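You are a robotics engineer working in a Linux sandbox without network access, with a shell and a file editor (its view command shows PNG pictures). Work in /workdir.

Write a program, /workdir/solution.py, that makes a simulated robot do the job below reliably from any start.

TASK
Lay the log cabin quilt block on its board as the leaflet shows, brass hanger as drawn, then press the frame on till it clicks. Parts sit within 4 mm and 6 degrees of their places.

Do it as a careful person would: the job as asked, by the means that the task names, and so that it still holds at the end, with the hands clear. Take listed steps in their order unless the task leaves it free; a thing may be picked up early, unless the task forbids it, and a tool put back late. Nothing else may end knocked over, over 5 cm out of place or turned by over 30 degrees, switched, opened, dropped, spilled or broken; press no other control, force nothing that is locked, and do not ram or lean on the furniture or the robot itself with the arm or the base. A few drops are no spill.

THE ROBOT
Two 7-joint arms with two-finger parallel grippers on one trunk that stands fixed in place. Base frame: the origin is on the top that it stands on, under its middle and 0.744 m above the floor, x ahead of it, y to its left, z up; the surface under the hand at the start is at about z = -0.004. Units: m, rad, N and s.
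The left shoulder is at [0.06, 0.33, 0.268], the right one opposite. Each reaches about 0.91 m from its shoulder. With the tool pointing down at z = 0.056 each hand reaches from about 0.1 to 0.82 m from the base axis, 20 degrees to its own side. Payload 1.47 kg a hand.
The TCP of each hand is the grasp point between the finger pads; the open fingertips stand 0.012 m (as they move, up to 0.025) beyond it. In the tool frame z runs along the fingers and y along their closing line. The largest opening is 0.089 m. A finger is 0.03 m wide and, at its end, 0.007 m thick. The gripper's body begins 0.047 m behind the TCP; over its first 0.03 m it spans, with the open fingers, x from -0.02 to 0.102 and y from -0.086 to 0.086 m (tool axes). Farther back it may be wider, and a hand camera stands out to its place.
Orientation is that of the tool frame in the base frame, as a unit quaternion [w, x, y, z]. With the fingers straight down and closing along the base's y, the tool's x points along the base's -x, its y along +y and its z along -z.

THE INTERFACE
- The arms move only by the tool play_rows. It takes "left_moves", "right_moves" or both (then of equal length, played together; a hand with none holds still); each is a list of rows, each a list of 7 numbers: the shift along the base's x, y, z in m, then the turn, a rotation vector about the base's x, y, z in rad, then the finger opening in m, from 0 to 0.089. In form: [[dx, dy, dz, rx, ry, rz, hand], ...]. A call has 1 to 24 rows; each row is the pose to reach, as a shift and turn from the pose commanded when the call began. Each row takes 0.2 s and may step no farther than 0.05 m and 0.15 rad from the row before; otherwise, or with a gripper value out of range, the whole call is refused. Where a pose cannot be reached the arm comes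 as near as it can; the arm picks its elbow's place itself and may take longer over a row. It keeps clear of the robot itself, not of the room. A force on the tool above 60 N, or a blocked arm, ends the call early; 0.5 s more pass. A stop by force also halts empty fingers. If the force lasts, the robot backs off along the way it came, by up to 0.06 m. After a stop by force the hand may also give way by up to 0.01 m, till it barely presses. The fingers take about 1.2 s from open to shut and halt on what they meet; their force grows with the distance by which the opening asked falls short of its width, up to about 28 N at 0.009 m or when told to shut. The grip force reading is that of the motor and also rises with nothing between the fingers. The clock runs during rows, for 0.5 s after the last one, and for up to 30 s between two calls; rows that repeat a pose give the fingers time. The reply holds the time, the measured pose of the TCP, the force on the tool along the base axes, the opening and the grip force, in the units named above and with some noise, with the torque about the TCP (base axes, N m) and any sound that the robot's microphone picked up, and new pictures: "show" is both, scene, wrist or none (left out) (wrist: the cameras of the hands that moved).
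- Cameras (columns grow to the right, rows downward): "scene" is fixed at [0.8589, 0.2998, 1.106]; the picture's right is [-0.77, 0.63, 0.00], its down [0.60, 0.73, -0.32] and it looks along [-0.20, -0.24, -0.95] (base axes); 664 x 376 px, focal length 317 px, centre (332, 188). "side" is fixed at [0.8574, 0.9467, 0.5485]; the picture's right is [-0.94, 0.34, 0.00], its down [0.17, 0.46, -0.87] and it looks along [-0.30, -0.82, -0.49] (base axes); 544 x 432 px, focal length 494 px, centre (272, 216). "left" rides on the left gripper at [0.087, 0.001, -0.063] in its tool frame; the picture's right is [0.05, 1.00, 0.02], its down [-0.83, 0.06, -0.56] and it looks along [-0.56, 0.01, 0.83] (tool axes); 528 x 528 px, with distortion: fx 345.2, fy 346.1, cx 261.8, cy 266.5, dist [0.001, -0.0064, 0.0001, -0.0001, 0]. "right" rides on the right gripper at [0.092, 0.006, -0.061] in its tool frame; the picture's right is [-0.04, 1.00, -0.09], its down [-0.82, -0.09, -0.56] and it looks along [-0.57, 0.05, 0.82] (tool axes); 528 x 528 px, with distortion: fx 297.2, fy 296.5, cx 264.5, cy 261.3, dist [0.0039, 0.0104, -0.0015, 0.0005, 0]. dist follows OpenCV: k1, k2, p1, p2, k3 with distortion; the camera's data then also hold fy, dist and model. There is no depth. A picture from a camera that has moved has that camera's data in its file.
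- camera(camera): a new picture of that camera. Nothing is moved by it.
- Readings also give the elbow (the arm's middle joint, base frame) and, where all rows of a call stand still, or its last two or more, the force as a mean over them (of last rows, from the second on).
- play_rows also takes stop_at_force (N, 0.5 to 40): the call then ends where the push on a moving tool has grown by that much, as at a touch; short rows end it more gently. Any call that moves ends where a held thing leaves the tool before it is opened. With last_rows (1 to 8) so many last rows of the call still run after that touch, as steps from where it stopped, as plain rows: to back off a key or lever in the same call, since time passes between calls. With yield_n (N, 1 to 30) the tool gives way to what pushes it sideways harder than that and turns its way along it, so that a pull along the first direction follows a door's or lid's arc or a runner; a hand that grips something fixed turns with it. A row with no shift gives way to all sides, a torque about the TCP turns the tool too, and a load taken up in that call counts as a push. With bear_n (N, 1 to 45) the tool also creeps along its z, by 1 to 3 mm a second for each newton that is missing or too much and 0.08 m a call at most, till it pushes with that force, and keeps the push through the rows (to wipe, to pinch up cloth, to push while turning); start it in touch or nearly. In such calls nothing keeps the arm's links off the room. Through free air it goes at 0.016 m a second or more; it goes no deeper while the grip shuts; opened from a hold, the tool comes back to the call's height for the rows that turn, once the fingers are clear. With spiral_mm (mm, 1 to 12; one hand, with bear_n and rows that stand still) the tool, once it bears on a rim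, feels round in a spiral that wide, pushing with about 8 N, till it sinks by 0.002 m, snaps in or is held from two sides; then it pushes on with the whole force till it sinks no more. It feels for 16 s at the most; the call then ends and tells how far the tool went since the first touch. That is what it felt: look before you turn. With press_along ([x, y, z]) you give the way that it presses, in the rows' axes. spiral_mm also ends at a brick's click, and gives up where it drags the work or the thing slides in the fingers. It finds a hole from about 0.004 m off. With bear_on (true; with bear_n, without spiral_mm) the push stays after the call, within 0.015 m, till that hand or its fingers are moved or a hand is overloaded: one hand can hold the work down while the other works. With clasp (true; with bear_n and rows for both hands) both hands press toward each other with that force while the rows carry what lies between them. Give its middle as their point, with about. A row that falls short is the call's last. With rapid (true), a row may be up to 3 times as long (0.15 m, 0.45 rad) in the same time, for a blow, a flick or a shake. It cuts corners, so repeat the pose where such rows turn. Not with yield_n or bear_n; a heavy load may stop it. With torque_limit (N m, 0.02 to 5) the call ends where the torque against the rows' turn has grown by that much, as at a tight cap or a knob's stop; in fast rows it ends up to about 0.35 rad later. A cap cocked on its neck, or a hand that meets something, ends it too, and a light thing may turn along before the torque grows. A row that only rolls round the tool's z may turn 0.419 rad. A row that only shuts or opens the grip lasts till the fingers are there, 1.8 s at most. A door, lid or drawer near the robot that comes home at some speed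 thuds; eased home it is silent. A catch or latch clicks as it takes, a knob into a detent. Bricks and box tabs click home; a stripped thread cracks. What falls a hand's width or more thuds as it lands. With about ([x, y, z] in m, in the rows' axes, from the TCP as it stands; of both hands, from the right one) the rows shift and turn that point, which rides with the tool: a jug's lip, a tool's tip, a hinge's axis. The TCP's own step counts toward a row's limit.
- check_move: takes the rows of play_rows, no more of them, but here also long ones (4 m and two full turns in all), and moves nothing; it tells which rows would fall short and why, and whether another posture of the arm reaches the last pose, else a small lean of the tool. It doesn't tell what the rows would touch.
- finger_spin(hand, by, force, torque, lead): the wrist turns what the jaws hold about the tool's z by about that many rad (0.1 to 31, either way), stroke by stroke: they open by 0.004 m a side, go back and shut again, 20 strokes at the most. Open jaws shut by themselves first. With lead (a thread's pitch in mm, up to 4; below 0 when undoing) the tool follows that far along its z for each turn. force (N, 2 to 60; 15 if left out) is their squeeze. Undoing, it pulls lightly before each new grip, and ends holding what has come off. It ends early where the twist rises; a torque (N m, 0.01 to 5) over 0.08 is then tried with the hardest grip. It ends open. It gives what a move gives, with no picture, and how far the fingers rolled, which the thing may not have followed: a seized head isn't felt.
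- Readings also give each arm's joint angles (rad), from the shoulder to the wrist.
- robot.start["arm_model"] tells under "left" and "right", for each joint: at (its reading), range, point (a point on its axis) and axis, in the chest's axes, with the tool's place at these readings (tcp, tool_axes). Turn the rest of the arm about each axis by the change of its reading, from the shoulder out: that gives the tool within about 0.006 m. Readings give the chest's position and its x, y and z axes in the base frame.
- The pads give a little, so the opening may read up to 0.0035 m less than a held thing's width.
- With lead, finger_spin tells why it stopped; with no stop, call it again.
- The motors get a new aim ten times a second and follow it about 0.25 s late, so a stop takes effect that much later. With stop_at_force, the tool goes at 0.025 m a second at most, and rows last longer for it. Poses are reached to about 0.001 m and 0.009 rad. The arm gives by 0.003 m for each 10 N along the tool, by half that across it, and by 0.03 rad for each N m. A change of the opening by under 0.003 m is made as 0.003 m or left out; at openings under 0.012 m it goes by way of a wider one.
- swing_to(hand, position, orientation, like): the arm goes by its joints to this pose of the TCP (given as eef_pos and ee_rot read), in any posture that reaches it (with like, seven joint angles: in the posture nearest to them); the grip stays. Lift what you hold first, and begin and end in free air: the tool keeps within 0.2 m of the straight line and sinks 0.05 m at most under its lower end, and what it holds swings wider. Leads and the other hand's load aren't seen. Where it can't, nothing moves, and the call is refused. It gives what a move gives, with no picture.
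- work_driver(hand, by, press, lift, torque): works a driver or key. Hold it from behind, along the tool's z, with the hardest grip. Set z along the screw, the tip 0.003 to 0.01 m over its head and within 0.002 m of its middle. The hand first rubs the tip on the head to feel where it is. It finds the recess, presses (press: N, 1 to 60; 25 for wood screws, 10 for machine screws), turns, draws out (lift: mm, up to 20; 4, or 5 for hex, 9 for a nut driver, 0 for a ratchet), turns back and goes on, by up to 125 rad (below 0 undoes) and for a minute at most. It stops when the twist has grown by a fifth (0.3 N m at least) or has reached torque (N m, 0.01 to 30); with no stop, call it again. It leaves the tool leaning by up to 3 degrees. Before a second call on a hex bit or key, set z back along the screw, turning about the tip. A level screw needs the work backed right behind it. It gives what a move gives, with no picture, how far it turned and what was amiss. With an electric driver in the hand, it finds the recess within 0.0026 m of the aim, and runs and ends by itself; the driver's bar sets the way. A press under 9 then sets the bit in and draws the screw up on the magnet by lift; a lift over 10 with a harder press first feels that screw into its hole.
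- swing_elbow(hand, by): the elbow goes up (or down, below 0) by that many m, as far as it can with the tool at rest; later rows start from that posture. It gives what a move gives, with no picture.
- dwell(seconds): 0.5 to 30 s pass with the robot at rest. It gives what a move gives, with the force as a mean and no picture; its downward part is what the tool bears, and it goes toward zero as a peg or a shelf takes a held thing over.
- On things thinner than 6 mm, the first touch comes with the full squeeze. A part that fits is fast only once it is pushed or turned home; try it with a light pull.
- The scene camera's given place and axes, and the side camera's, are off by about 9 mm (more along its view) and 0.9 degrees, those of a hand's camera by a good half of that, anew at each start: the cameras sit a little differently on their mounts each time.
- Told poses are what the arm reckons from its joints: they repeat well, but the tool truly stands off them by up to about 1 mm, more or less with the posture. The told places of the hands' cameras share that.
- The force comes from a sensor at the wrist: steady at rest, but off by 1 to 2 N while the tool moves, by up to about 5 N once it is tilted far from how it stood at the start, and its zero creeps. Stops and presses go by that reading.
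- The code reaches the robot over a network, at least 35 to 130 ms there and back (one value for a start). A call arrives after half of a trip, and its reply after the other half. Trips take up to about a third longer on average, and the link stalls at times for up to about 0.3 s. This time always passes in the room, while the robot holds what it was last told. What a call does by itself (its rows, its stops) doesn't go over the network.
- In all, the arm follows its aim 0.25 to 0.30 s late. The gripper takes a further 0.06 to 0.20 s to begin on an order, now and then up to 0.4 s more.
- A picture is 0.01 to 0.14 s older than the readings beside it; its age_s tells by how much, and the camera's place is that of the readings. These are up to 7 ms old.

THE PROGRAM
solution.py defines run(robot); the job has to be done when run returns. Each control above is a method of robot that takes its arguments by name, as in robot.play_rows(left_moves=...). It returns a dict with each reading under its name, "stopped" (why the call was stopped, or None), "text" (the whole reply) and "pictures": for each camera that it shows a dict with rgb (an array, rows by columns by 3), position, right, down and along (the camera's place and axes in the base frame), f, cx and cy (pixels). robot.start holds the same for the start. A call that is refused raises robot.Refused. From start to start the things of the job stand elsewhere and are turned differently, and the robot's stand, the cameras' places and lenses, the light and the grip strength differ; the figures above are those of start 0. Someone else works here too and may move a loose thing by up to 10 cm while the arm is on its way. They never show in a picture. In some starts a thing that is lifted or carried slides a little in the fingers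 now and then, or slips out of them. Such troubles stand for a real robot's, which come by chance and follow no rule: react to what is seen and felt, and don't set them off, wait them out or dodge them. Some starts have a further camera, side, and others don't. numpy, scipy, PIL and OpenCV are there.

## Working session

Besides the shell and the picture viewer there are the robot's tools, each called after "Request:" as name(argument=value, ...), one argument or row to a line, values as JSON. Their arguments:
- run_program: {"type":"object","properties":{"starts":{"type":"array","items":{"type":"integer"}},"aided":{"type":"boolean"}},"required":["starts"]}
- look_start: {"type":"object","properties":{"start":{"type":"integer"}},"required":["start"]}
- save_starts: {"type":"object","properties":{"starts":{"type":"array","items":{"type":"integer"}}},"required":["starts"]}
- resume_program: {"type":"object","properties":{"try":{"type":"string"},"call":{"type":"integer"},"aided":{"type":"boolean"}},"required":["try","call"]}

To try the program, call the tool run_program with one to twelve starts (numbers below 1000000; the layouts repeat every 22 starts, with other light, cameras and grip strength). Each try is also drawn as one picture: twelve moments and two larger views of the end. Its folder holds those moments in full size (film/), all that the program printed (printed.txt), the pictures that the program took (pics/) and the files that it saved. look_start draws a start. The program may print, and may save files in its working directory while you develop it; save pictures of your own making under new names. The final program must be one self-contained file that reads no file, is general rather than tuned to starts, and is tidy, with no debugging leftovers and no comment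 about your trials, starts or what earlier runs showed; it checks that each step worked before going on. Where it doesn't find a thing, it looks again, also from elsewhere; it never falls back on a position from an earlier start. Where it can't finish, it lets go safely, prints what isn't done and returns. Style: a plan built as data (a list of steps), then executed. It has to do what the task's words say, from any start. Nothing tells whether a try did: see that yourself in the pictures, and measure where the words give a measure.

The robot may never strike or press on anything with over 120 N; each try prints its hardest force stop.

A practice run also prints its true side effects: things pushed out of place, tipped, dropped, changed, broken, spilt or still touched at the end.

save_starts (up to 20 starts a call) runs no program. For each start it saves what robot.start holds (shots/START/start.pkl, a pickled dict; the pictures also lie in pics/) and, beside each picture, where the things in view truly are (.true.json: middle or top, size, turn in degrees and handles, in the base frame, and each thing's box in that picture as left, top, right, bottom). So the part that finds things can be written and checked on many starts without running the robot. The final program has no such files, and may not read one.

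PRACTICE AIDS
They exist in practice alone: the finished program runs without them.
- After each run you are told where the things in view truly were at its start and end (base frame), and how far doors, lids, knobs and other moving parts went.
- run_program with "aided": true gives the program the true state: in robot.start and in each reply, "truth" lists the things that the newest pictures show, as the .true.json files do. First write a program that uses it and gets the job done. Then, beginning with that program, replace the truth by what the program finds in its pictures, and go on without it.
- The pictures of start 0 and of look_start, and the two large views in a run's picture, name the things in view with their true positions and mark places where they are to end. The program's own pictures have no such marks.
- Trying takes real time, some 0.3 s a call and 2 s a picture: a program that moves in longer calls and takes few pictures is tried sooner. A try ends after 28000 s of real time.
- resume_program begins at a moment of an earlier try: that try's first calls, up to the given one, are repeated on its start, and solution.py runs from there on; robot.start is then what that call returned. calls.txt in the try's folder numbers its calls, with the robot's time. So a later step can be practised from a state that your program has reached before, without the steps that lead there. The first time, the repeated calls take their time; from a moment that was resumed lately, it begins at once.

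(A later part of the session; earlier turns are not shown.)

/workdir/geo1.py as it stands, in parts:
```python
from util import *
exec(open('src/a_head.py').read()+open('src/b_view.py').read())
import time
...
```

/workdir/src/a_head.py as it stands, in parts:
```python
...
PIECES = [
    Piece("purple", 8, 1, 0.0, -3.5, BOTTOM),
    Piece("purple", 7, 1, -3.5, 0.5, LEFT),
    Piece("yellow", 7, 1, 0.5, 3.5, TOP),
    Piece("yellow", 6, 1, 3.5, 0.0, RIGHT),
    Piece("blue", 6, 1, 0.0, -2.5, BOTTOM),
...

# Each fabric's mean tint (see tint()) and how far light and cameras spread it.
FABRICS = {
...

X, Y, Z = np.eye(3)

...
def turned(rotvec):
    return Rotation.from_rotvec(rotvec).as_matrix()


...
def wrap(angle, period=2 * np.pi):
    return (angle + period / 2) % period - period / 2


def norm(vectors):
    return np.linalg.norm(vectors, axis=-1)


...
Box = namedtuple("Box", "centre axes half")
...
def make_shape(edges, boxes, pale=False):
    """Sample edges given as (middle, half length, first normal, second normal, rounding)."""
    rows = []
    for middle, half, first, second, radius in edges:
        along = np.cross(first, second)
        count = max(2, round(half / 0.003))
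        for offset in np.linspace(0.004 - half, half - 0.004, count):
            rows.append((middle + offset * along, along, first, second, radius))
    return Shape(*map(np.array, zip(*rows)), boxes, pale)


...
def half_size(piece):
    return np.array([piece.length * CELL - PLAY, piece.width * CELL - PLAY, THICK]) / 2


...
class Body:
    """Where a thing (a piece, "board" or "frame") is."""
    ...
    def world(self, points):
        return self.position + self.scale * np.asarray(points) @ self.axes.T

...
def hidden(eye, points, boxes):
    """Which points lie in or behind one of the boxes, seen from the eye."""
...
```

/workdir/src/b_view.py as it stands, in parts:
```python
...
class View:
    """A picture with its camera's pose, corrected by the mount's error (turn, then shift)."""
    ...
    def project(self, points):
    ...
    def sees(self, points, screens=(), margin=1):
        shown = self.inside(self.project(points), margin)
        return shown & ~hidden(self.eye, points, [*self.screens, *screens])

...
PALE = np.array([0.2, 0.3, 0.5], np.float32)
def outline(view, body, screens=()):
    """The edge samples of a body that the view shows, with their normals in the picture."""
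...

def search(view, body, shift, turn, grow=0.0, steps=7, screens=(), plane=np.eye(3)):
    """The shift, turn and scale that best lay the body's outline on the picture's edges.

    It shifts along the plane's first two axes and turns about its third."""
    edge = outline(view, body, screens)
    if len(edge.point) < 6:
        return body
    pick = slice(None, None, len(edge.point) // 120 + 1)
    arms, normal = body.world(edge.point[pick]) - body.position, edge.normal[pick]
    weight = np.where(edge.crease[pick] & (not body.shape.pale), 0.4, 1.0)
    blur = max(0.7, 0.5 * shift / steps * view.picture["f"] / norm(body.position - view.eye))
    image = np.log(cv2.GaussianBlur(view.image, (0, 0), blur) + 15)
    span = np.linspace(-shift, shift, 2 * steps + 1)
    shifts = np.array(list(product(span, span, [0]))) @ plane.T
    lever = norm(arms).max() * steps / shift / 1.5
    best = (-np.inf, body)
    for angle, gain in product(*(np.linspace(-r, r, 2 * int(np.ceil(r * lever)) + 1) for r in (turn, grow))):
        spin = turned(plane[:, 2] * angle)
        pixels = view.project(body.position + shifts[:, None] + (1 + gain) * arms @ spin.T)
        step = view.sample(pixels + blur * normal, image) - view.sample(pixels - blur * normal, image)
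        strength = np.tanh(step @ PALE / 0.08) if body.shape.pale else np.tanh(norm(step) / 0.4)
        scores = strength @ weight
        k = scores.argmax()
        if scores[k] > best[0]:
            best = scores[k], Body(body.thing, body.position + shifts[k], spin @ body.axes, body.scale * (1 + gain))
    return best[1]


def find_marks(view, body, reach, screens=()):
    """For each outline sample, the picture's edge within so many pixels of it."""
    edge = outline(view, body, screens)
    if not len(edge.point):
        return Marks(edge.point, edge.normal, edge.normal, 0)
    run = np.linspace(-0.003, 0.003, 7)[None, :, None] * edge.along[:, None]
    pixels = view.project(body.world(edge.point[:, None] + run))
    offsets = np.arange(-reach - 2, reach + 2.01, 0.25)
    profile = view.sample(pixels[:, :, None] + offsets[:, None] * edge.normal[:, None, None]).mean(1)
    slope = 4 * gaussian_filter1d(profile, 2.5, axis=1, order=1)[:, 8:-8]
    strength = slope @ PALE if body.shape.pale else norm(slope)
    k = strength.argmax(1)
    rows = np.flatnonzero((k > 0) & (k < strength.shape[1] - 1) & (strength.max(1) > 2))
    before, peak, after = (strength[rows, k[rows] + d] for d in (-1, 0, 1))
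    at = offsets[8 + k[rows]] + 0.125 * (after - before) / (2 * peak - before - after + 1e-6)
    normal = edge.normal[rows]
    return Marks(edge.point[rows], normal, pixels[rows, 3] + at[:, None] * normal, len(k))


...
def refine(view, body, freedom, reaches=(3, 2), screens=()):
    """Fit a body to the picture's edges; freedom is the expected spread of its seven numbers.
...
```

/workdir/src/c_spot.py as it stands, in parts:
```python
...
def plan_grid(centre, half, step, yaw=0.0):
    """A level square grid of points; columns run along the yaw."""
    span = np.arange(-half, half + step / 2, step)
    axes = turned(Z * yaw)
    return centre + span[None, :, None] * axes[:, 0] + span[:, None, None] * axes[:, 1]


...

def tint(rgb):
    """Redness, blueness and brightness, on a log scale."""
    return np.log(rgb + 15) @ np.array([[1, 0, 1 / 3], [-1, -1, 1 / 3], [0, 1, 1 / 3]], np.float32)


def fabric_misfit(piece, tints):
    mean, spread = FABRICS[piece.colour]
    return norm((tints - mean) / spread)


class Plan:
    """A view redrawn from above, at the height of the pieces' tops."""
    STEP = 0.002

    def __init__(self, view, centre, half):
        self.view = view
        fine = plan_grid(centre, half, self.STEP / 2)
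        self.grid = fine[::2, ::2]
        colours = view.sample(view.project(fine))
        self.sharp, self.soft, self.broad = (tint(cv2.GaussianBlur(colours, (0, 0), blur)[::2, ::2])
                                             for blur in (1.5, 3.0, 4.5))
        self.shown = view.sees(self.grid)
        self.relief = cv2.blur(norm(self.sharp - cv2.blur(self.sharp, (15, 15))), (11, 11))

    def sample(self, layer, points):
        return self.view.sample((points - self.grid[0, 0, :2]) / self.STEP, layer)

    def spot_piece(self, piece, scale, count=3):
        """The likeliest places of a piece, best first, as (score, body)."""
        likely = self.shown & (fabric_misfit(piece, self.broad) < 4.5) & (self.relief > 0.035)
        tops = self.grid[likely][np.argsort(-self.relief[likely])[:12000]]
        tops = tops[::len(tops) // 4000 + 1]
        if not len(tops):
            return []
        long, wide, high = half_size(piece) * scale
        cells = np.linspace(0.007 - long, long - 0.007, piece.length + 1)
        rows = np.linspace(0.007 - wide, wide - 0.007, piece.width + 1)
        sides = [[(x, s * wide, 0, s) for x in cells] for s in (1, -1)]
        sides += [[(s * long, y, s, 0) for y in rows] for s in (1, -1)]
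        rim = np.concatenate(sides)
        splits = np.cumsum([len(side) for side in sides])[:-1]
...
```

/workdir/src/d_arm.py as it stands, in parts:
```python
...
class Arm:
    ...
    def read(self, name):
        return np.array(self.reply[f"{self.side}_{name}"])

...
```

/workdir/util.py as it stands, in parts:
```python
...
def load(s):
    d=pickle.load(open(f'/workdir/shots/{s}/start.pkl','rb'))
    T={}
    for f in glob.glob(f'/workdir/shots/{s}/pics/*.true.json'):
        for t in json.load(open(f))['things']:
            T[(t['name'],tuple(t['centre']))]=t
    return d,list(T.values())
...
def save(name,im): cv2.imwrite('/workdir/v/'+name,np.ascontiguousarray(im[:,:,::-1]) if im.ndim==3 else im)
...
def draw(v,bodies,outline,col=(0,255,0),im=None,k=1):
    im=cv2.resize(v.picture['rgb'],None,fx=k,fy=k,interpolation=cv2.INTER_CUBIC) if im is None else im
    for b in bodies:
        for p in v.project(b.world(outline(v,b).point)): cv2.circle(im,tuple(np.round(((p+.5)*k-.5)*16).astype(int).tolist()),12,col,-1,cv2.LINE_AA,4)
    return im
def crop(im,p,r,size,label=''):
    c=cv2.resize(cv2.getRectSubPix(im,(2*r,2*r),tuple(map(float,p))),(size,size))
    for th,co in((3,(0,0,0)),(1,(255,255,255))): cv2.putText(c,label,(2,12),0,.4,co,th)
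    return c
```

View /workdir/v/a.png

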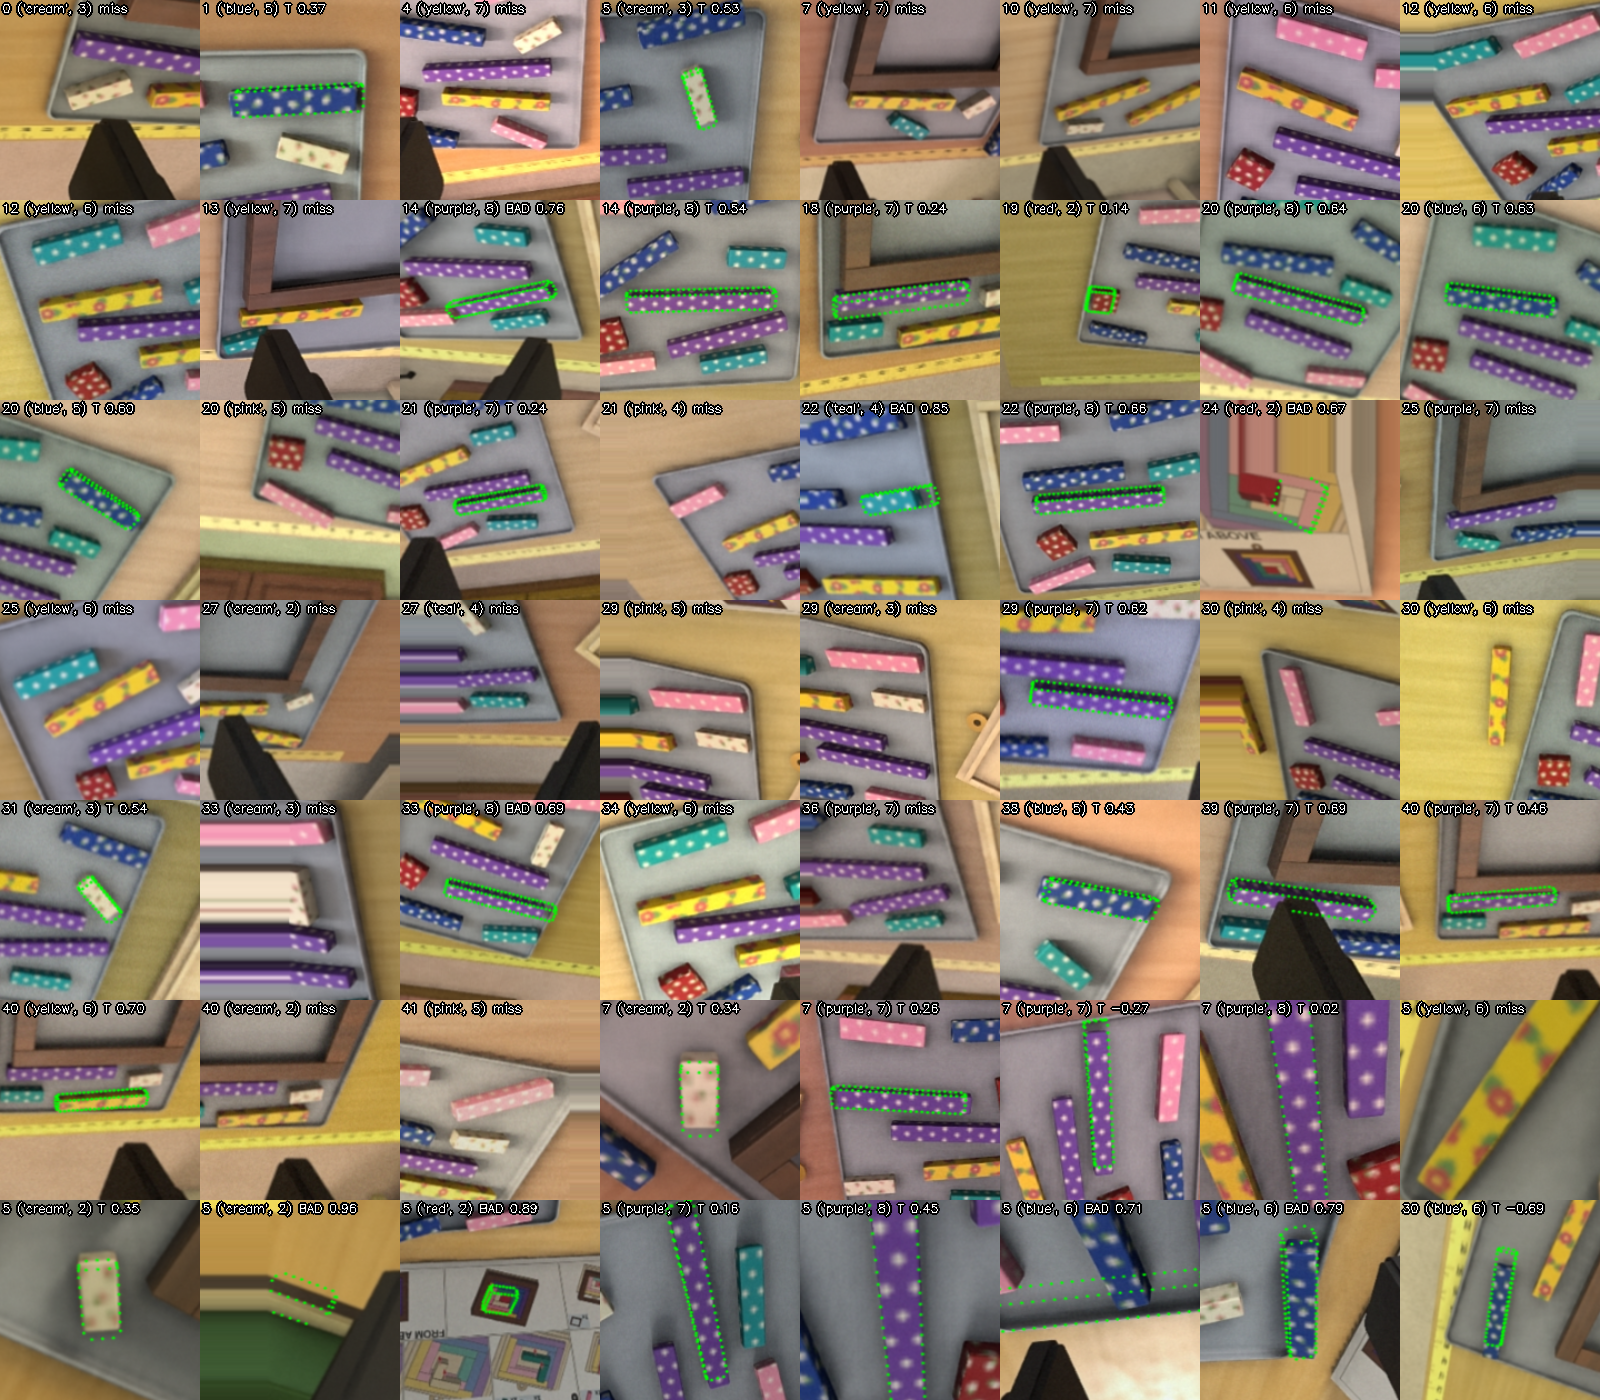

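```bash
cd /workdir && python - <<'EOF'
s=open('src/a_head.py').read()
old=s[s.index("# Each fabric's"):s.index("X, Y, Z =")]
new='''# Each fabric's mean tint (see tint()), how far light and cameras spread it, and how its print varies it.
Fabric = namedtuple("Fabric", "tint spread print")
FABRICS = {
    "purple": Fabric((0.30, 0.44, 4.93), (0.07, 0.09, 0.20), (0.09, 0.16, 0.16)),
    "yellow": Fabric((0.20, -0.78, 5.01), (0.07, 0.15, 0.20), (0.11, 0.27, 0.08)),
    "blue": Fabric((-0.15, 0.31, 4.70), (0.08, 0.08, 0.20), (0.10, 0.18, 0.25)),
    "pink": Fabric((0.37, 0.07, 5.28), (0.08, 0.07, 0.18), (0.07, 0.03, 0.05)),
    "teal": Fabric((-0.58, -0.05, 4.91), (0.13, 0.07, 0.20), (0.24, 0.01, 0.17)),
    "cream": Fabric((0.08, -0.16, 5.33), (0.06, 0.07, 0.15), (0.03, 0.02, 0.08)),
    "red": Fabric((0.64, -0.11, 4.72), (0.10, 0.09, 0.18), (0.26, 0.06, 0.26)),
}

'''
s=s.replace(old,new)
s=s.replace("""        count = max(2, round(half / 0.003))
        for offset in np.linspace(0.004 - half, half - 0.004, count):""","""        for offset in np.linspace(0.004 - half, half - 0.004, 4 + round(half / 0.006)):""")
open('src/a_head.py','w').write(s)

s=open('src/b_view.py').read()
old=s[s.index("def search("):s.index("def find_marks")]
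new='''def tint(rgb):
    """Redness, blueness and brightness, on a log scale."""
    return np.log(rgb + 15) @ np.array([[1, 0, 1 / 3], [-1, -1, 1 / 3], [0, 1, 1 / 3]], np.float32)


def top_grid(piece, margin):
    half = half_size(piece)
    return np.array(list(product(*(np.arange(-h - margin, h + margin, 0.0015) for h in half[:2]), half[2:])))


def top_tints(view, body):
    """The tints of a piece's top, as far as the view shows it."""
    points = body.world(top_grid(body.thing, -0.002))
    shown = view.sees(points)
    return tint(view.sample(view.project(points[shown] if shown.any() else points)))


def search(view, body, shift, turn, grow=0.0, steps=7, screens=(), plane=np.eye(3)):
    """The shift, turn and scale that best lay the body's outline on the picture's edges.

    It shifts along the plane's first two axes and turns about its third."""
    edge = outline(view, body, screens)
    if len(edge.point) < 6:
        return body
    arms = body.world(edge.point) - body.position
    blur = max(0.7, 0.5 * shift / steps * view.picture["f"] / norm(body.position - view.eye))
    image = cv2.GaussianBlur(view.image, (0, 0), blur)
    if body.thing == "board":
        layers = np.log(image @ PALE + 15)[..., None] / [0.08, 0.08]
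    else:
        tints = tint(image)
        own = np.median(top_tints(view, body), 0) if body.thing in PIECES else tints * [1, 1, 0]
        layers = np.dstack([-norm((tints - own) * [1, 1, 0.4]), 0.4 * tints[..., 2]]) / 0.15
    span = np.linspace(-shift, shift, 2 * steps + 1)
    shifts = np.array(list(product(span, span, [0]))) @ plane.T
    lever = norm(arms).max() * steps / shift / 1.5
    best = (-np.inf, body)
    layers = layers.astype(np.float32)
    for angle, gain in product(*(np.linspace(-r, r, 2 * int(np.ceil(r * lever)) + 1) for r in (turn, grow))):
        spin = turned(plane[:, 2] * angle)
        pixels = view.project(body.position + shifts[:, None] + (1 + gain) * arms @ spin.T)
        step = view.sample(pixels + blur * edge.normal, layers) - view.sample(pixels - blur * edge.normal, layers)
        scores = np.tanh(np.where(edge.crease, step[..., 1], step[..., 0])).sum(1)
        k = scores.argmax()
        if scores[k] > best[0]:
            best = scores[k], Body(body.thing, body.position + shifts[k], spin @ body.axes, body.scale * (1 + gain))
    return best[1]


'''
open('src/b_view.py','w').write(s.replace(old,new))
s=open('src/c_spot.py').read()
s=s[:s.index("def tint(")]+'''def tint_misfit(piece, tints):
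    fabric = FABRICS[piece.colour]
    return norm((tints - fabric.tint) / fabric.spread)


def print_misfit(piece, deviations):
    return norm(np.log((deviations + 0.02) / np.add(FABRICS[piece.colour].print, 0.02))) / 0.25


def clearness(view, body):
    """How clearly the piece's fabric lies at this place and ends at its outline, up to 1."""
    half, grid = half_size(body.thing), top_grid(body.thing, 0.03)
    tints = tint(view.sample(view.project(body.world(grid))))
    shown = view.sees(body.world(grid))

    def covered(longer, wider):
        box = Box(body.position, body.axes, body.scale * half + [longer, wider, 0])
        return hidden(view.eye, 2 * body.world(grid) - view.eye, [box])

    top = shown & (abs(grid[:, :2]) < half[:2] - 0.0015).all(1)
    around = shown & ~covered(0.002, 0.002)
    inner = [top & (sign * grid[:, k] > half[k] - 0.009) for k in (0, 1) for sign in (1, -1)]
    outer = [around & covered(*grown) & (sign * grid[:, k] > 0)
             for k, grown in enumerate([(0.009, -0.002), (-0.002, 0.008)]) for sign in (1, -1)]
    if min(part.sum() for part in inner + outer) < 8:
        return 0.0

    def likeness(part):
        own, other = (np.exp(-cdist(tints[part], tints[pool][::pool.sum() // 300 + 1], "sqeuclidean",
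                                    w=[400, 400, 200])).mean(1) + 1e-5 for pool in (top, np.any(outer, 0)))
        return np.mean(own / (own + other))

    misfit = np.hypot(tint_misfit(body.thing, tints[top].mean(0)), print_misfit(body.thing, tints[top].std(0)))
    return float(min(map(likeness, inner)) - max(map(likeness, outer)) - 0.2 * max(misfit - 3.5, 0))


class Overhead:
    """A view redrawn from above, round a point at the height of the pieces' tops."""
    STEP = 0.002

    def __init__(self, view, centre, half):
        self.view = view
        fine = plan_grid(centre, half, self.STEP / 2)
        self.grid = fine[::2, ::2]
        colours = view.sample(view.project(fine))
        self.sharp, self.soft, self.broad = (tint(cv2.GaussianBlur(colours, (0, 0), blur)[::2, ::2])
                                             for blur in (0.7, 3.0, 4.5))
        self.plain = tint(cv2.medianBlur(colours.astype(np.uint8), 13)[::2, ::2].astype(np.float32))
        self.printed = np.sqrt(abs(cv2.blur((self.sharp - self.plain) ** 2, (11, 11))))
        self.shown = view.sees(self.grid)

    def sample(self, layer, points):
        return self.view.sample((points - self.grid[0, 0, :2]) / self.STEP, layer)

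    def guesses(self, piece, scale, count=4):
        """Rough places where a bar of the piece's size and colour stands out."""
        pattern = np.array(FABRICS[piece.colour].print)
        likely = self.shown & (tint_misfit(piece, self.broad) < 4.5) & (self.printed > 0.25 * pattern).all(-1)
        likely[::2, ::2] = likely[1::2, 1::2] = False
        tops = self.grid[likely][np.argsort(tint_misfit(piece, self.broad[likely]))[:4000]]
        if not len(tops):
            return
        long, wide, high = half_size(piece) * scale
        cells = np.linspace(0.007 - long, long - 0.007, piece.length + 2)
        rows = np.linspace(0.005 - wide, wide - 0.005, piece.width + 2)
        sides = [[(x, s * wide, 0, s) for x in cells] for s in (1, -1)]
        sides += [[(s * long, y, s, 0) for y in rows] for s in (1, -1)]
        rim = np.concatenate(sides)
        splits = np.cumsum([len(side) for side in sides])[:-1]
        sight = self.view.eye - tops
        flank = sight[:, :2] * 2 * high / (sight[:, 2:] + 2 * high)
        yaws = np.arange(0, np.pi / piece.width, np.pi / (12 + 4 * piece.length))
        scores = []
        for yaw in yaws:
            spin = turned(Z * yaw)[:2, :2]
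            border, out = tops[:, None, :2] + rim[:, :2] @ spin.T, rim[:, 2:] @ spin.T
            inner = self.sample(self.soft, border - 0.007 * out)
            outer = self.sample(self.plain, border + 0.005 * out + flank[:, None] * (flank @ out.T > 0)[..., None])
            mean = inner.mean(1, keepdims=True)
            stands_out = norm((outer - mean) * [1, 1, 0.6])
            strays = 0.5 * norm((inner - mean) * [1, 1, 0.6])
            edge = (stands_out - strays) / (stands_out + strays + 0.12)
            by_side = np.array([part.mean(1) for part in np.split(edge, splits, 1)])
            misfit = np.hypot(tint_misfit(piece, mean[:, 0]),
                              print_misfit(piece, self.sample(self.sharp, border - 0.007 * out).std(1)))
            scores.append(by_side.mean(0) + 0.5 * by_side.min(0) - 0.015 * misfit ** 2)
        best_yaw, best = yaws[np.argmax(scores, 0)], np.max(scores, 0)
        for _ in range(count):
            k = best.argmax()
            if best[k] > 0.1:
                yield Body(piece, tops[k] - Z * high, turned(Z * best_yaw[k]), scale)
                along_it = abs(wrap(best_yaw - best_yaw[k], np.pi / piece.width)) < 0.3
                best[(abs((tops - tops[k]) @ turned(Z * best_yaw[k])) < [long, wide + 0.005, 1]).all(1)] = 0

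    def spot(self, piece, scale):
        """The piece's likely places, as (clearness, body)."""
        found = []
        for body in self.guesses(piece, scale):
            body = search(self.view, body, 0.012, 0.4 / piece.length, steps=8)
            body, _ = refine(self.view, body, [0.005, 0.005, 0.003, 0, 0, 0.05, 0])
            found.append((clearness(self.view, body), body))
        return found
'''
s=s.replace("                along_it = abs(wrap(best_yaw - best_yaw[k], np.pi / piece.width)) < 0.3\n","")
open('src/c_spot.py','w').write(s)
EOF
cat > t_pc.py <<'EOF'
from util import *
import time,sys
exec(''.join(open('src/'+f).read() for f in('a_head.py','b_view.py','c_spot.py')))
D=pickle.load(open('data.pkl','rb')); kinds=sys.argv[1:]
R=[];C=[];n=0;t0=time.time()
for d in D:
    if d['c'] not in kinds or not d['out']: continue
    v=View(d['p'],screens=[Box(*b) for b in d['fb']]); P=np.array([o[1] for o in d['out']]); c=(P.min(0)+P.max(0))/2; c[2]=d['z']+.019
    plan=Overhead(v,c,max(.3,abs(P-c)[:,:2].max()+.09)); n+=1
    for i,pos,yaw,col in d['out']:
        sl=norm((pos-v.eye)[:2])/(v.eye-pos)[2]
        if sl>1.2: continue
        got=False
        for s,b in plan.spot(PIECES[i],d['sc']):
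            ok=norm((b.position-pos)[:2])<.016
            if ok and got: continue
            got|=ok; R.append((d['s'],i,ok,s))
            if (ok and s<.7) or (not ok and s>.62): C.append(crop(draw(v,[b],outline),v.project(b.position),90,200,f"{d['s']} {PIECES[i][:2]} {'T' if ok else 'BAD'} {s:.2f}"))
        if not got: R.append((d['s'],i,1,-9)); C.append(crop(v.picture['rgb'],v.project(pos),90,200,f"{d['s']} {PIECES[i][:2]} miss"))
R=np.array(R); np.set_printoptions(precision=2,suppress=True,linewidth=200)
for k in FABRICS:
    m=np.array([PIECES[int(i)].colour==k for i in R[:,1]]); g=R[m&(R[:,2]==1)]; b=R[m&(R[:,2]==0)]; miss=(g[:,3]==-9).sum(); g=g[g[:,3]>-9]
    print(k,len(g),'miss',miss,'clear',np.percentile(g[:,3],[0,5,20,50]),'BAD',len(b),np.sort(b[:,3])[-4:])
print((time.time()-t0)/n); save('a.png',grid(C[:40],8))
EOF
python t_pc.py left right survey piece
```

```text
purple 113 miss 1 clear [0.25 0.62 0.93 0.99] BAD 254 [0.75 0.82 0.99 0.99]
yellow 83 miss 1 clear [-0.49  0.12  0.95  0.99] BAD 234 [0.6  0.61 0.67 0.99]
blue 96 miss 0 clear [0.35 0.52 0.85 0.9 ] BAD 258 [0.36 0.38 0.59 0.6 ]
pink 106 miss 1 clear [0.37 0.98 1.   1.  ] BAD 281 [0.44 0.44 0.45 0.51]
teal 101 miss 0 clear [0.94 0.98 0.99 1.  ] BAD 269 [0.66 0.73 0.75 0.83]
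cream 66 miss 2 clear [-0.55 -0.08  0.62  1.  ] BAD 205 [0.37 0.41 0.46 0.79]
red 55 miss 0 clear [0.91 0.94 0.99 1.  ] BAD 139 [0.2  0.26 0.45 0.62]
1.9116501447533358
```

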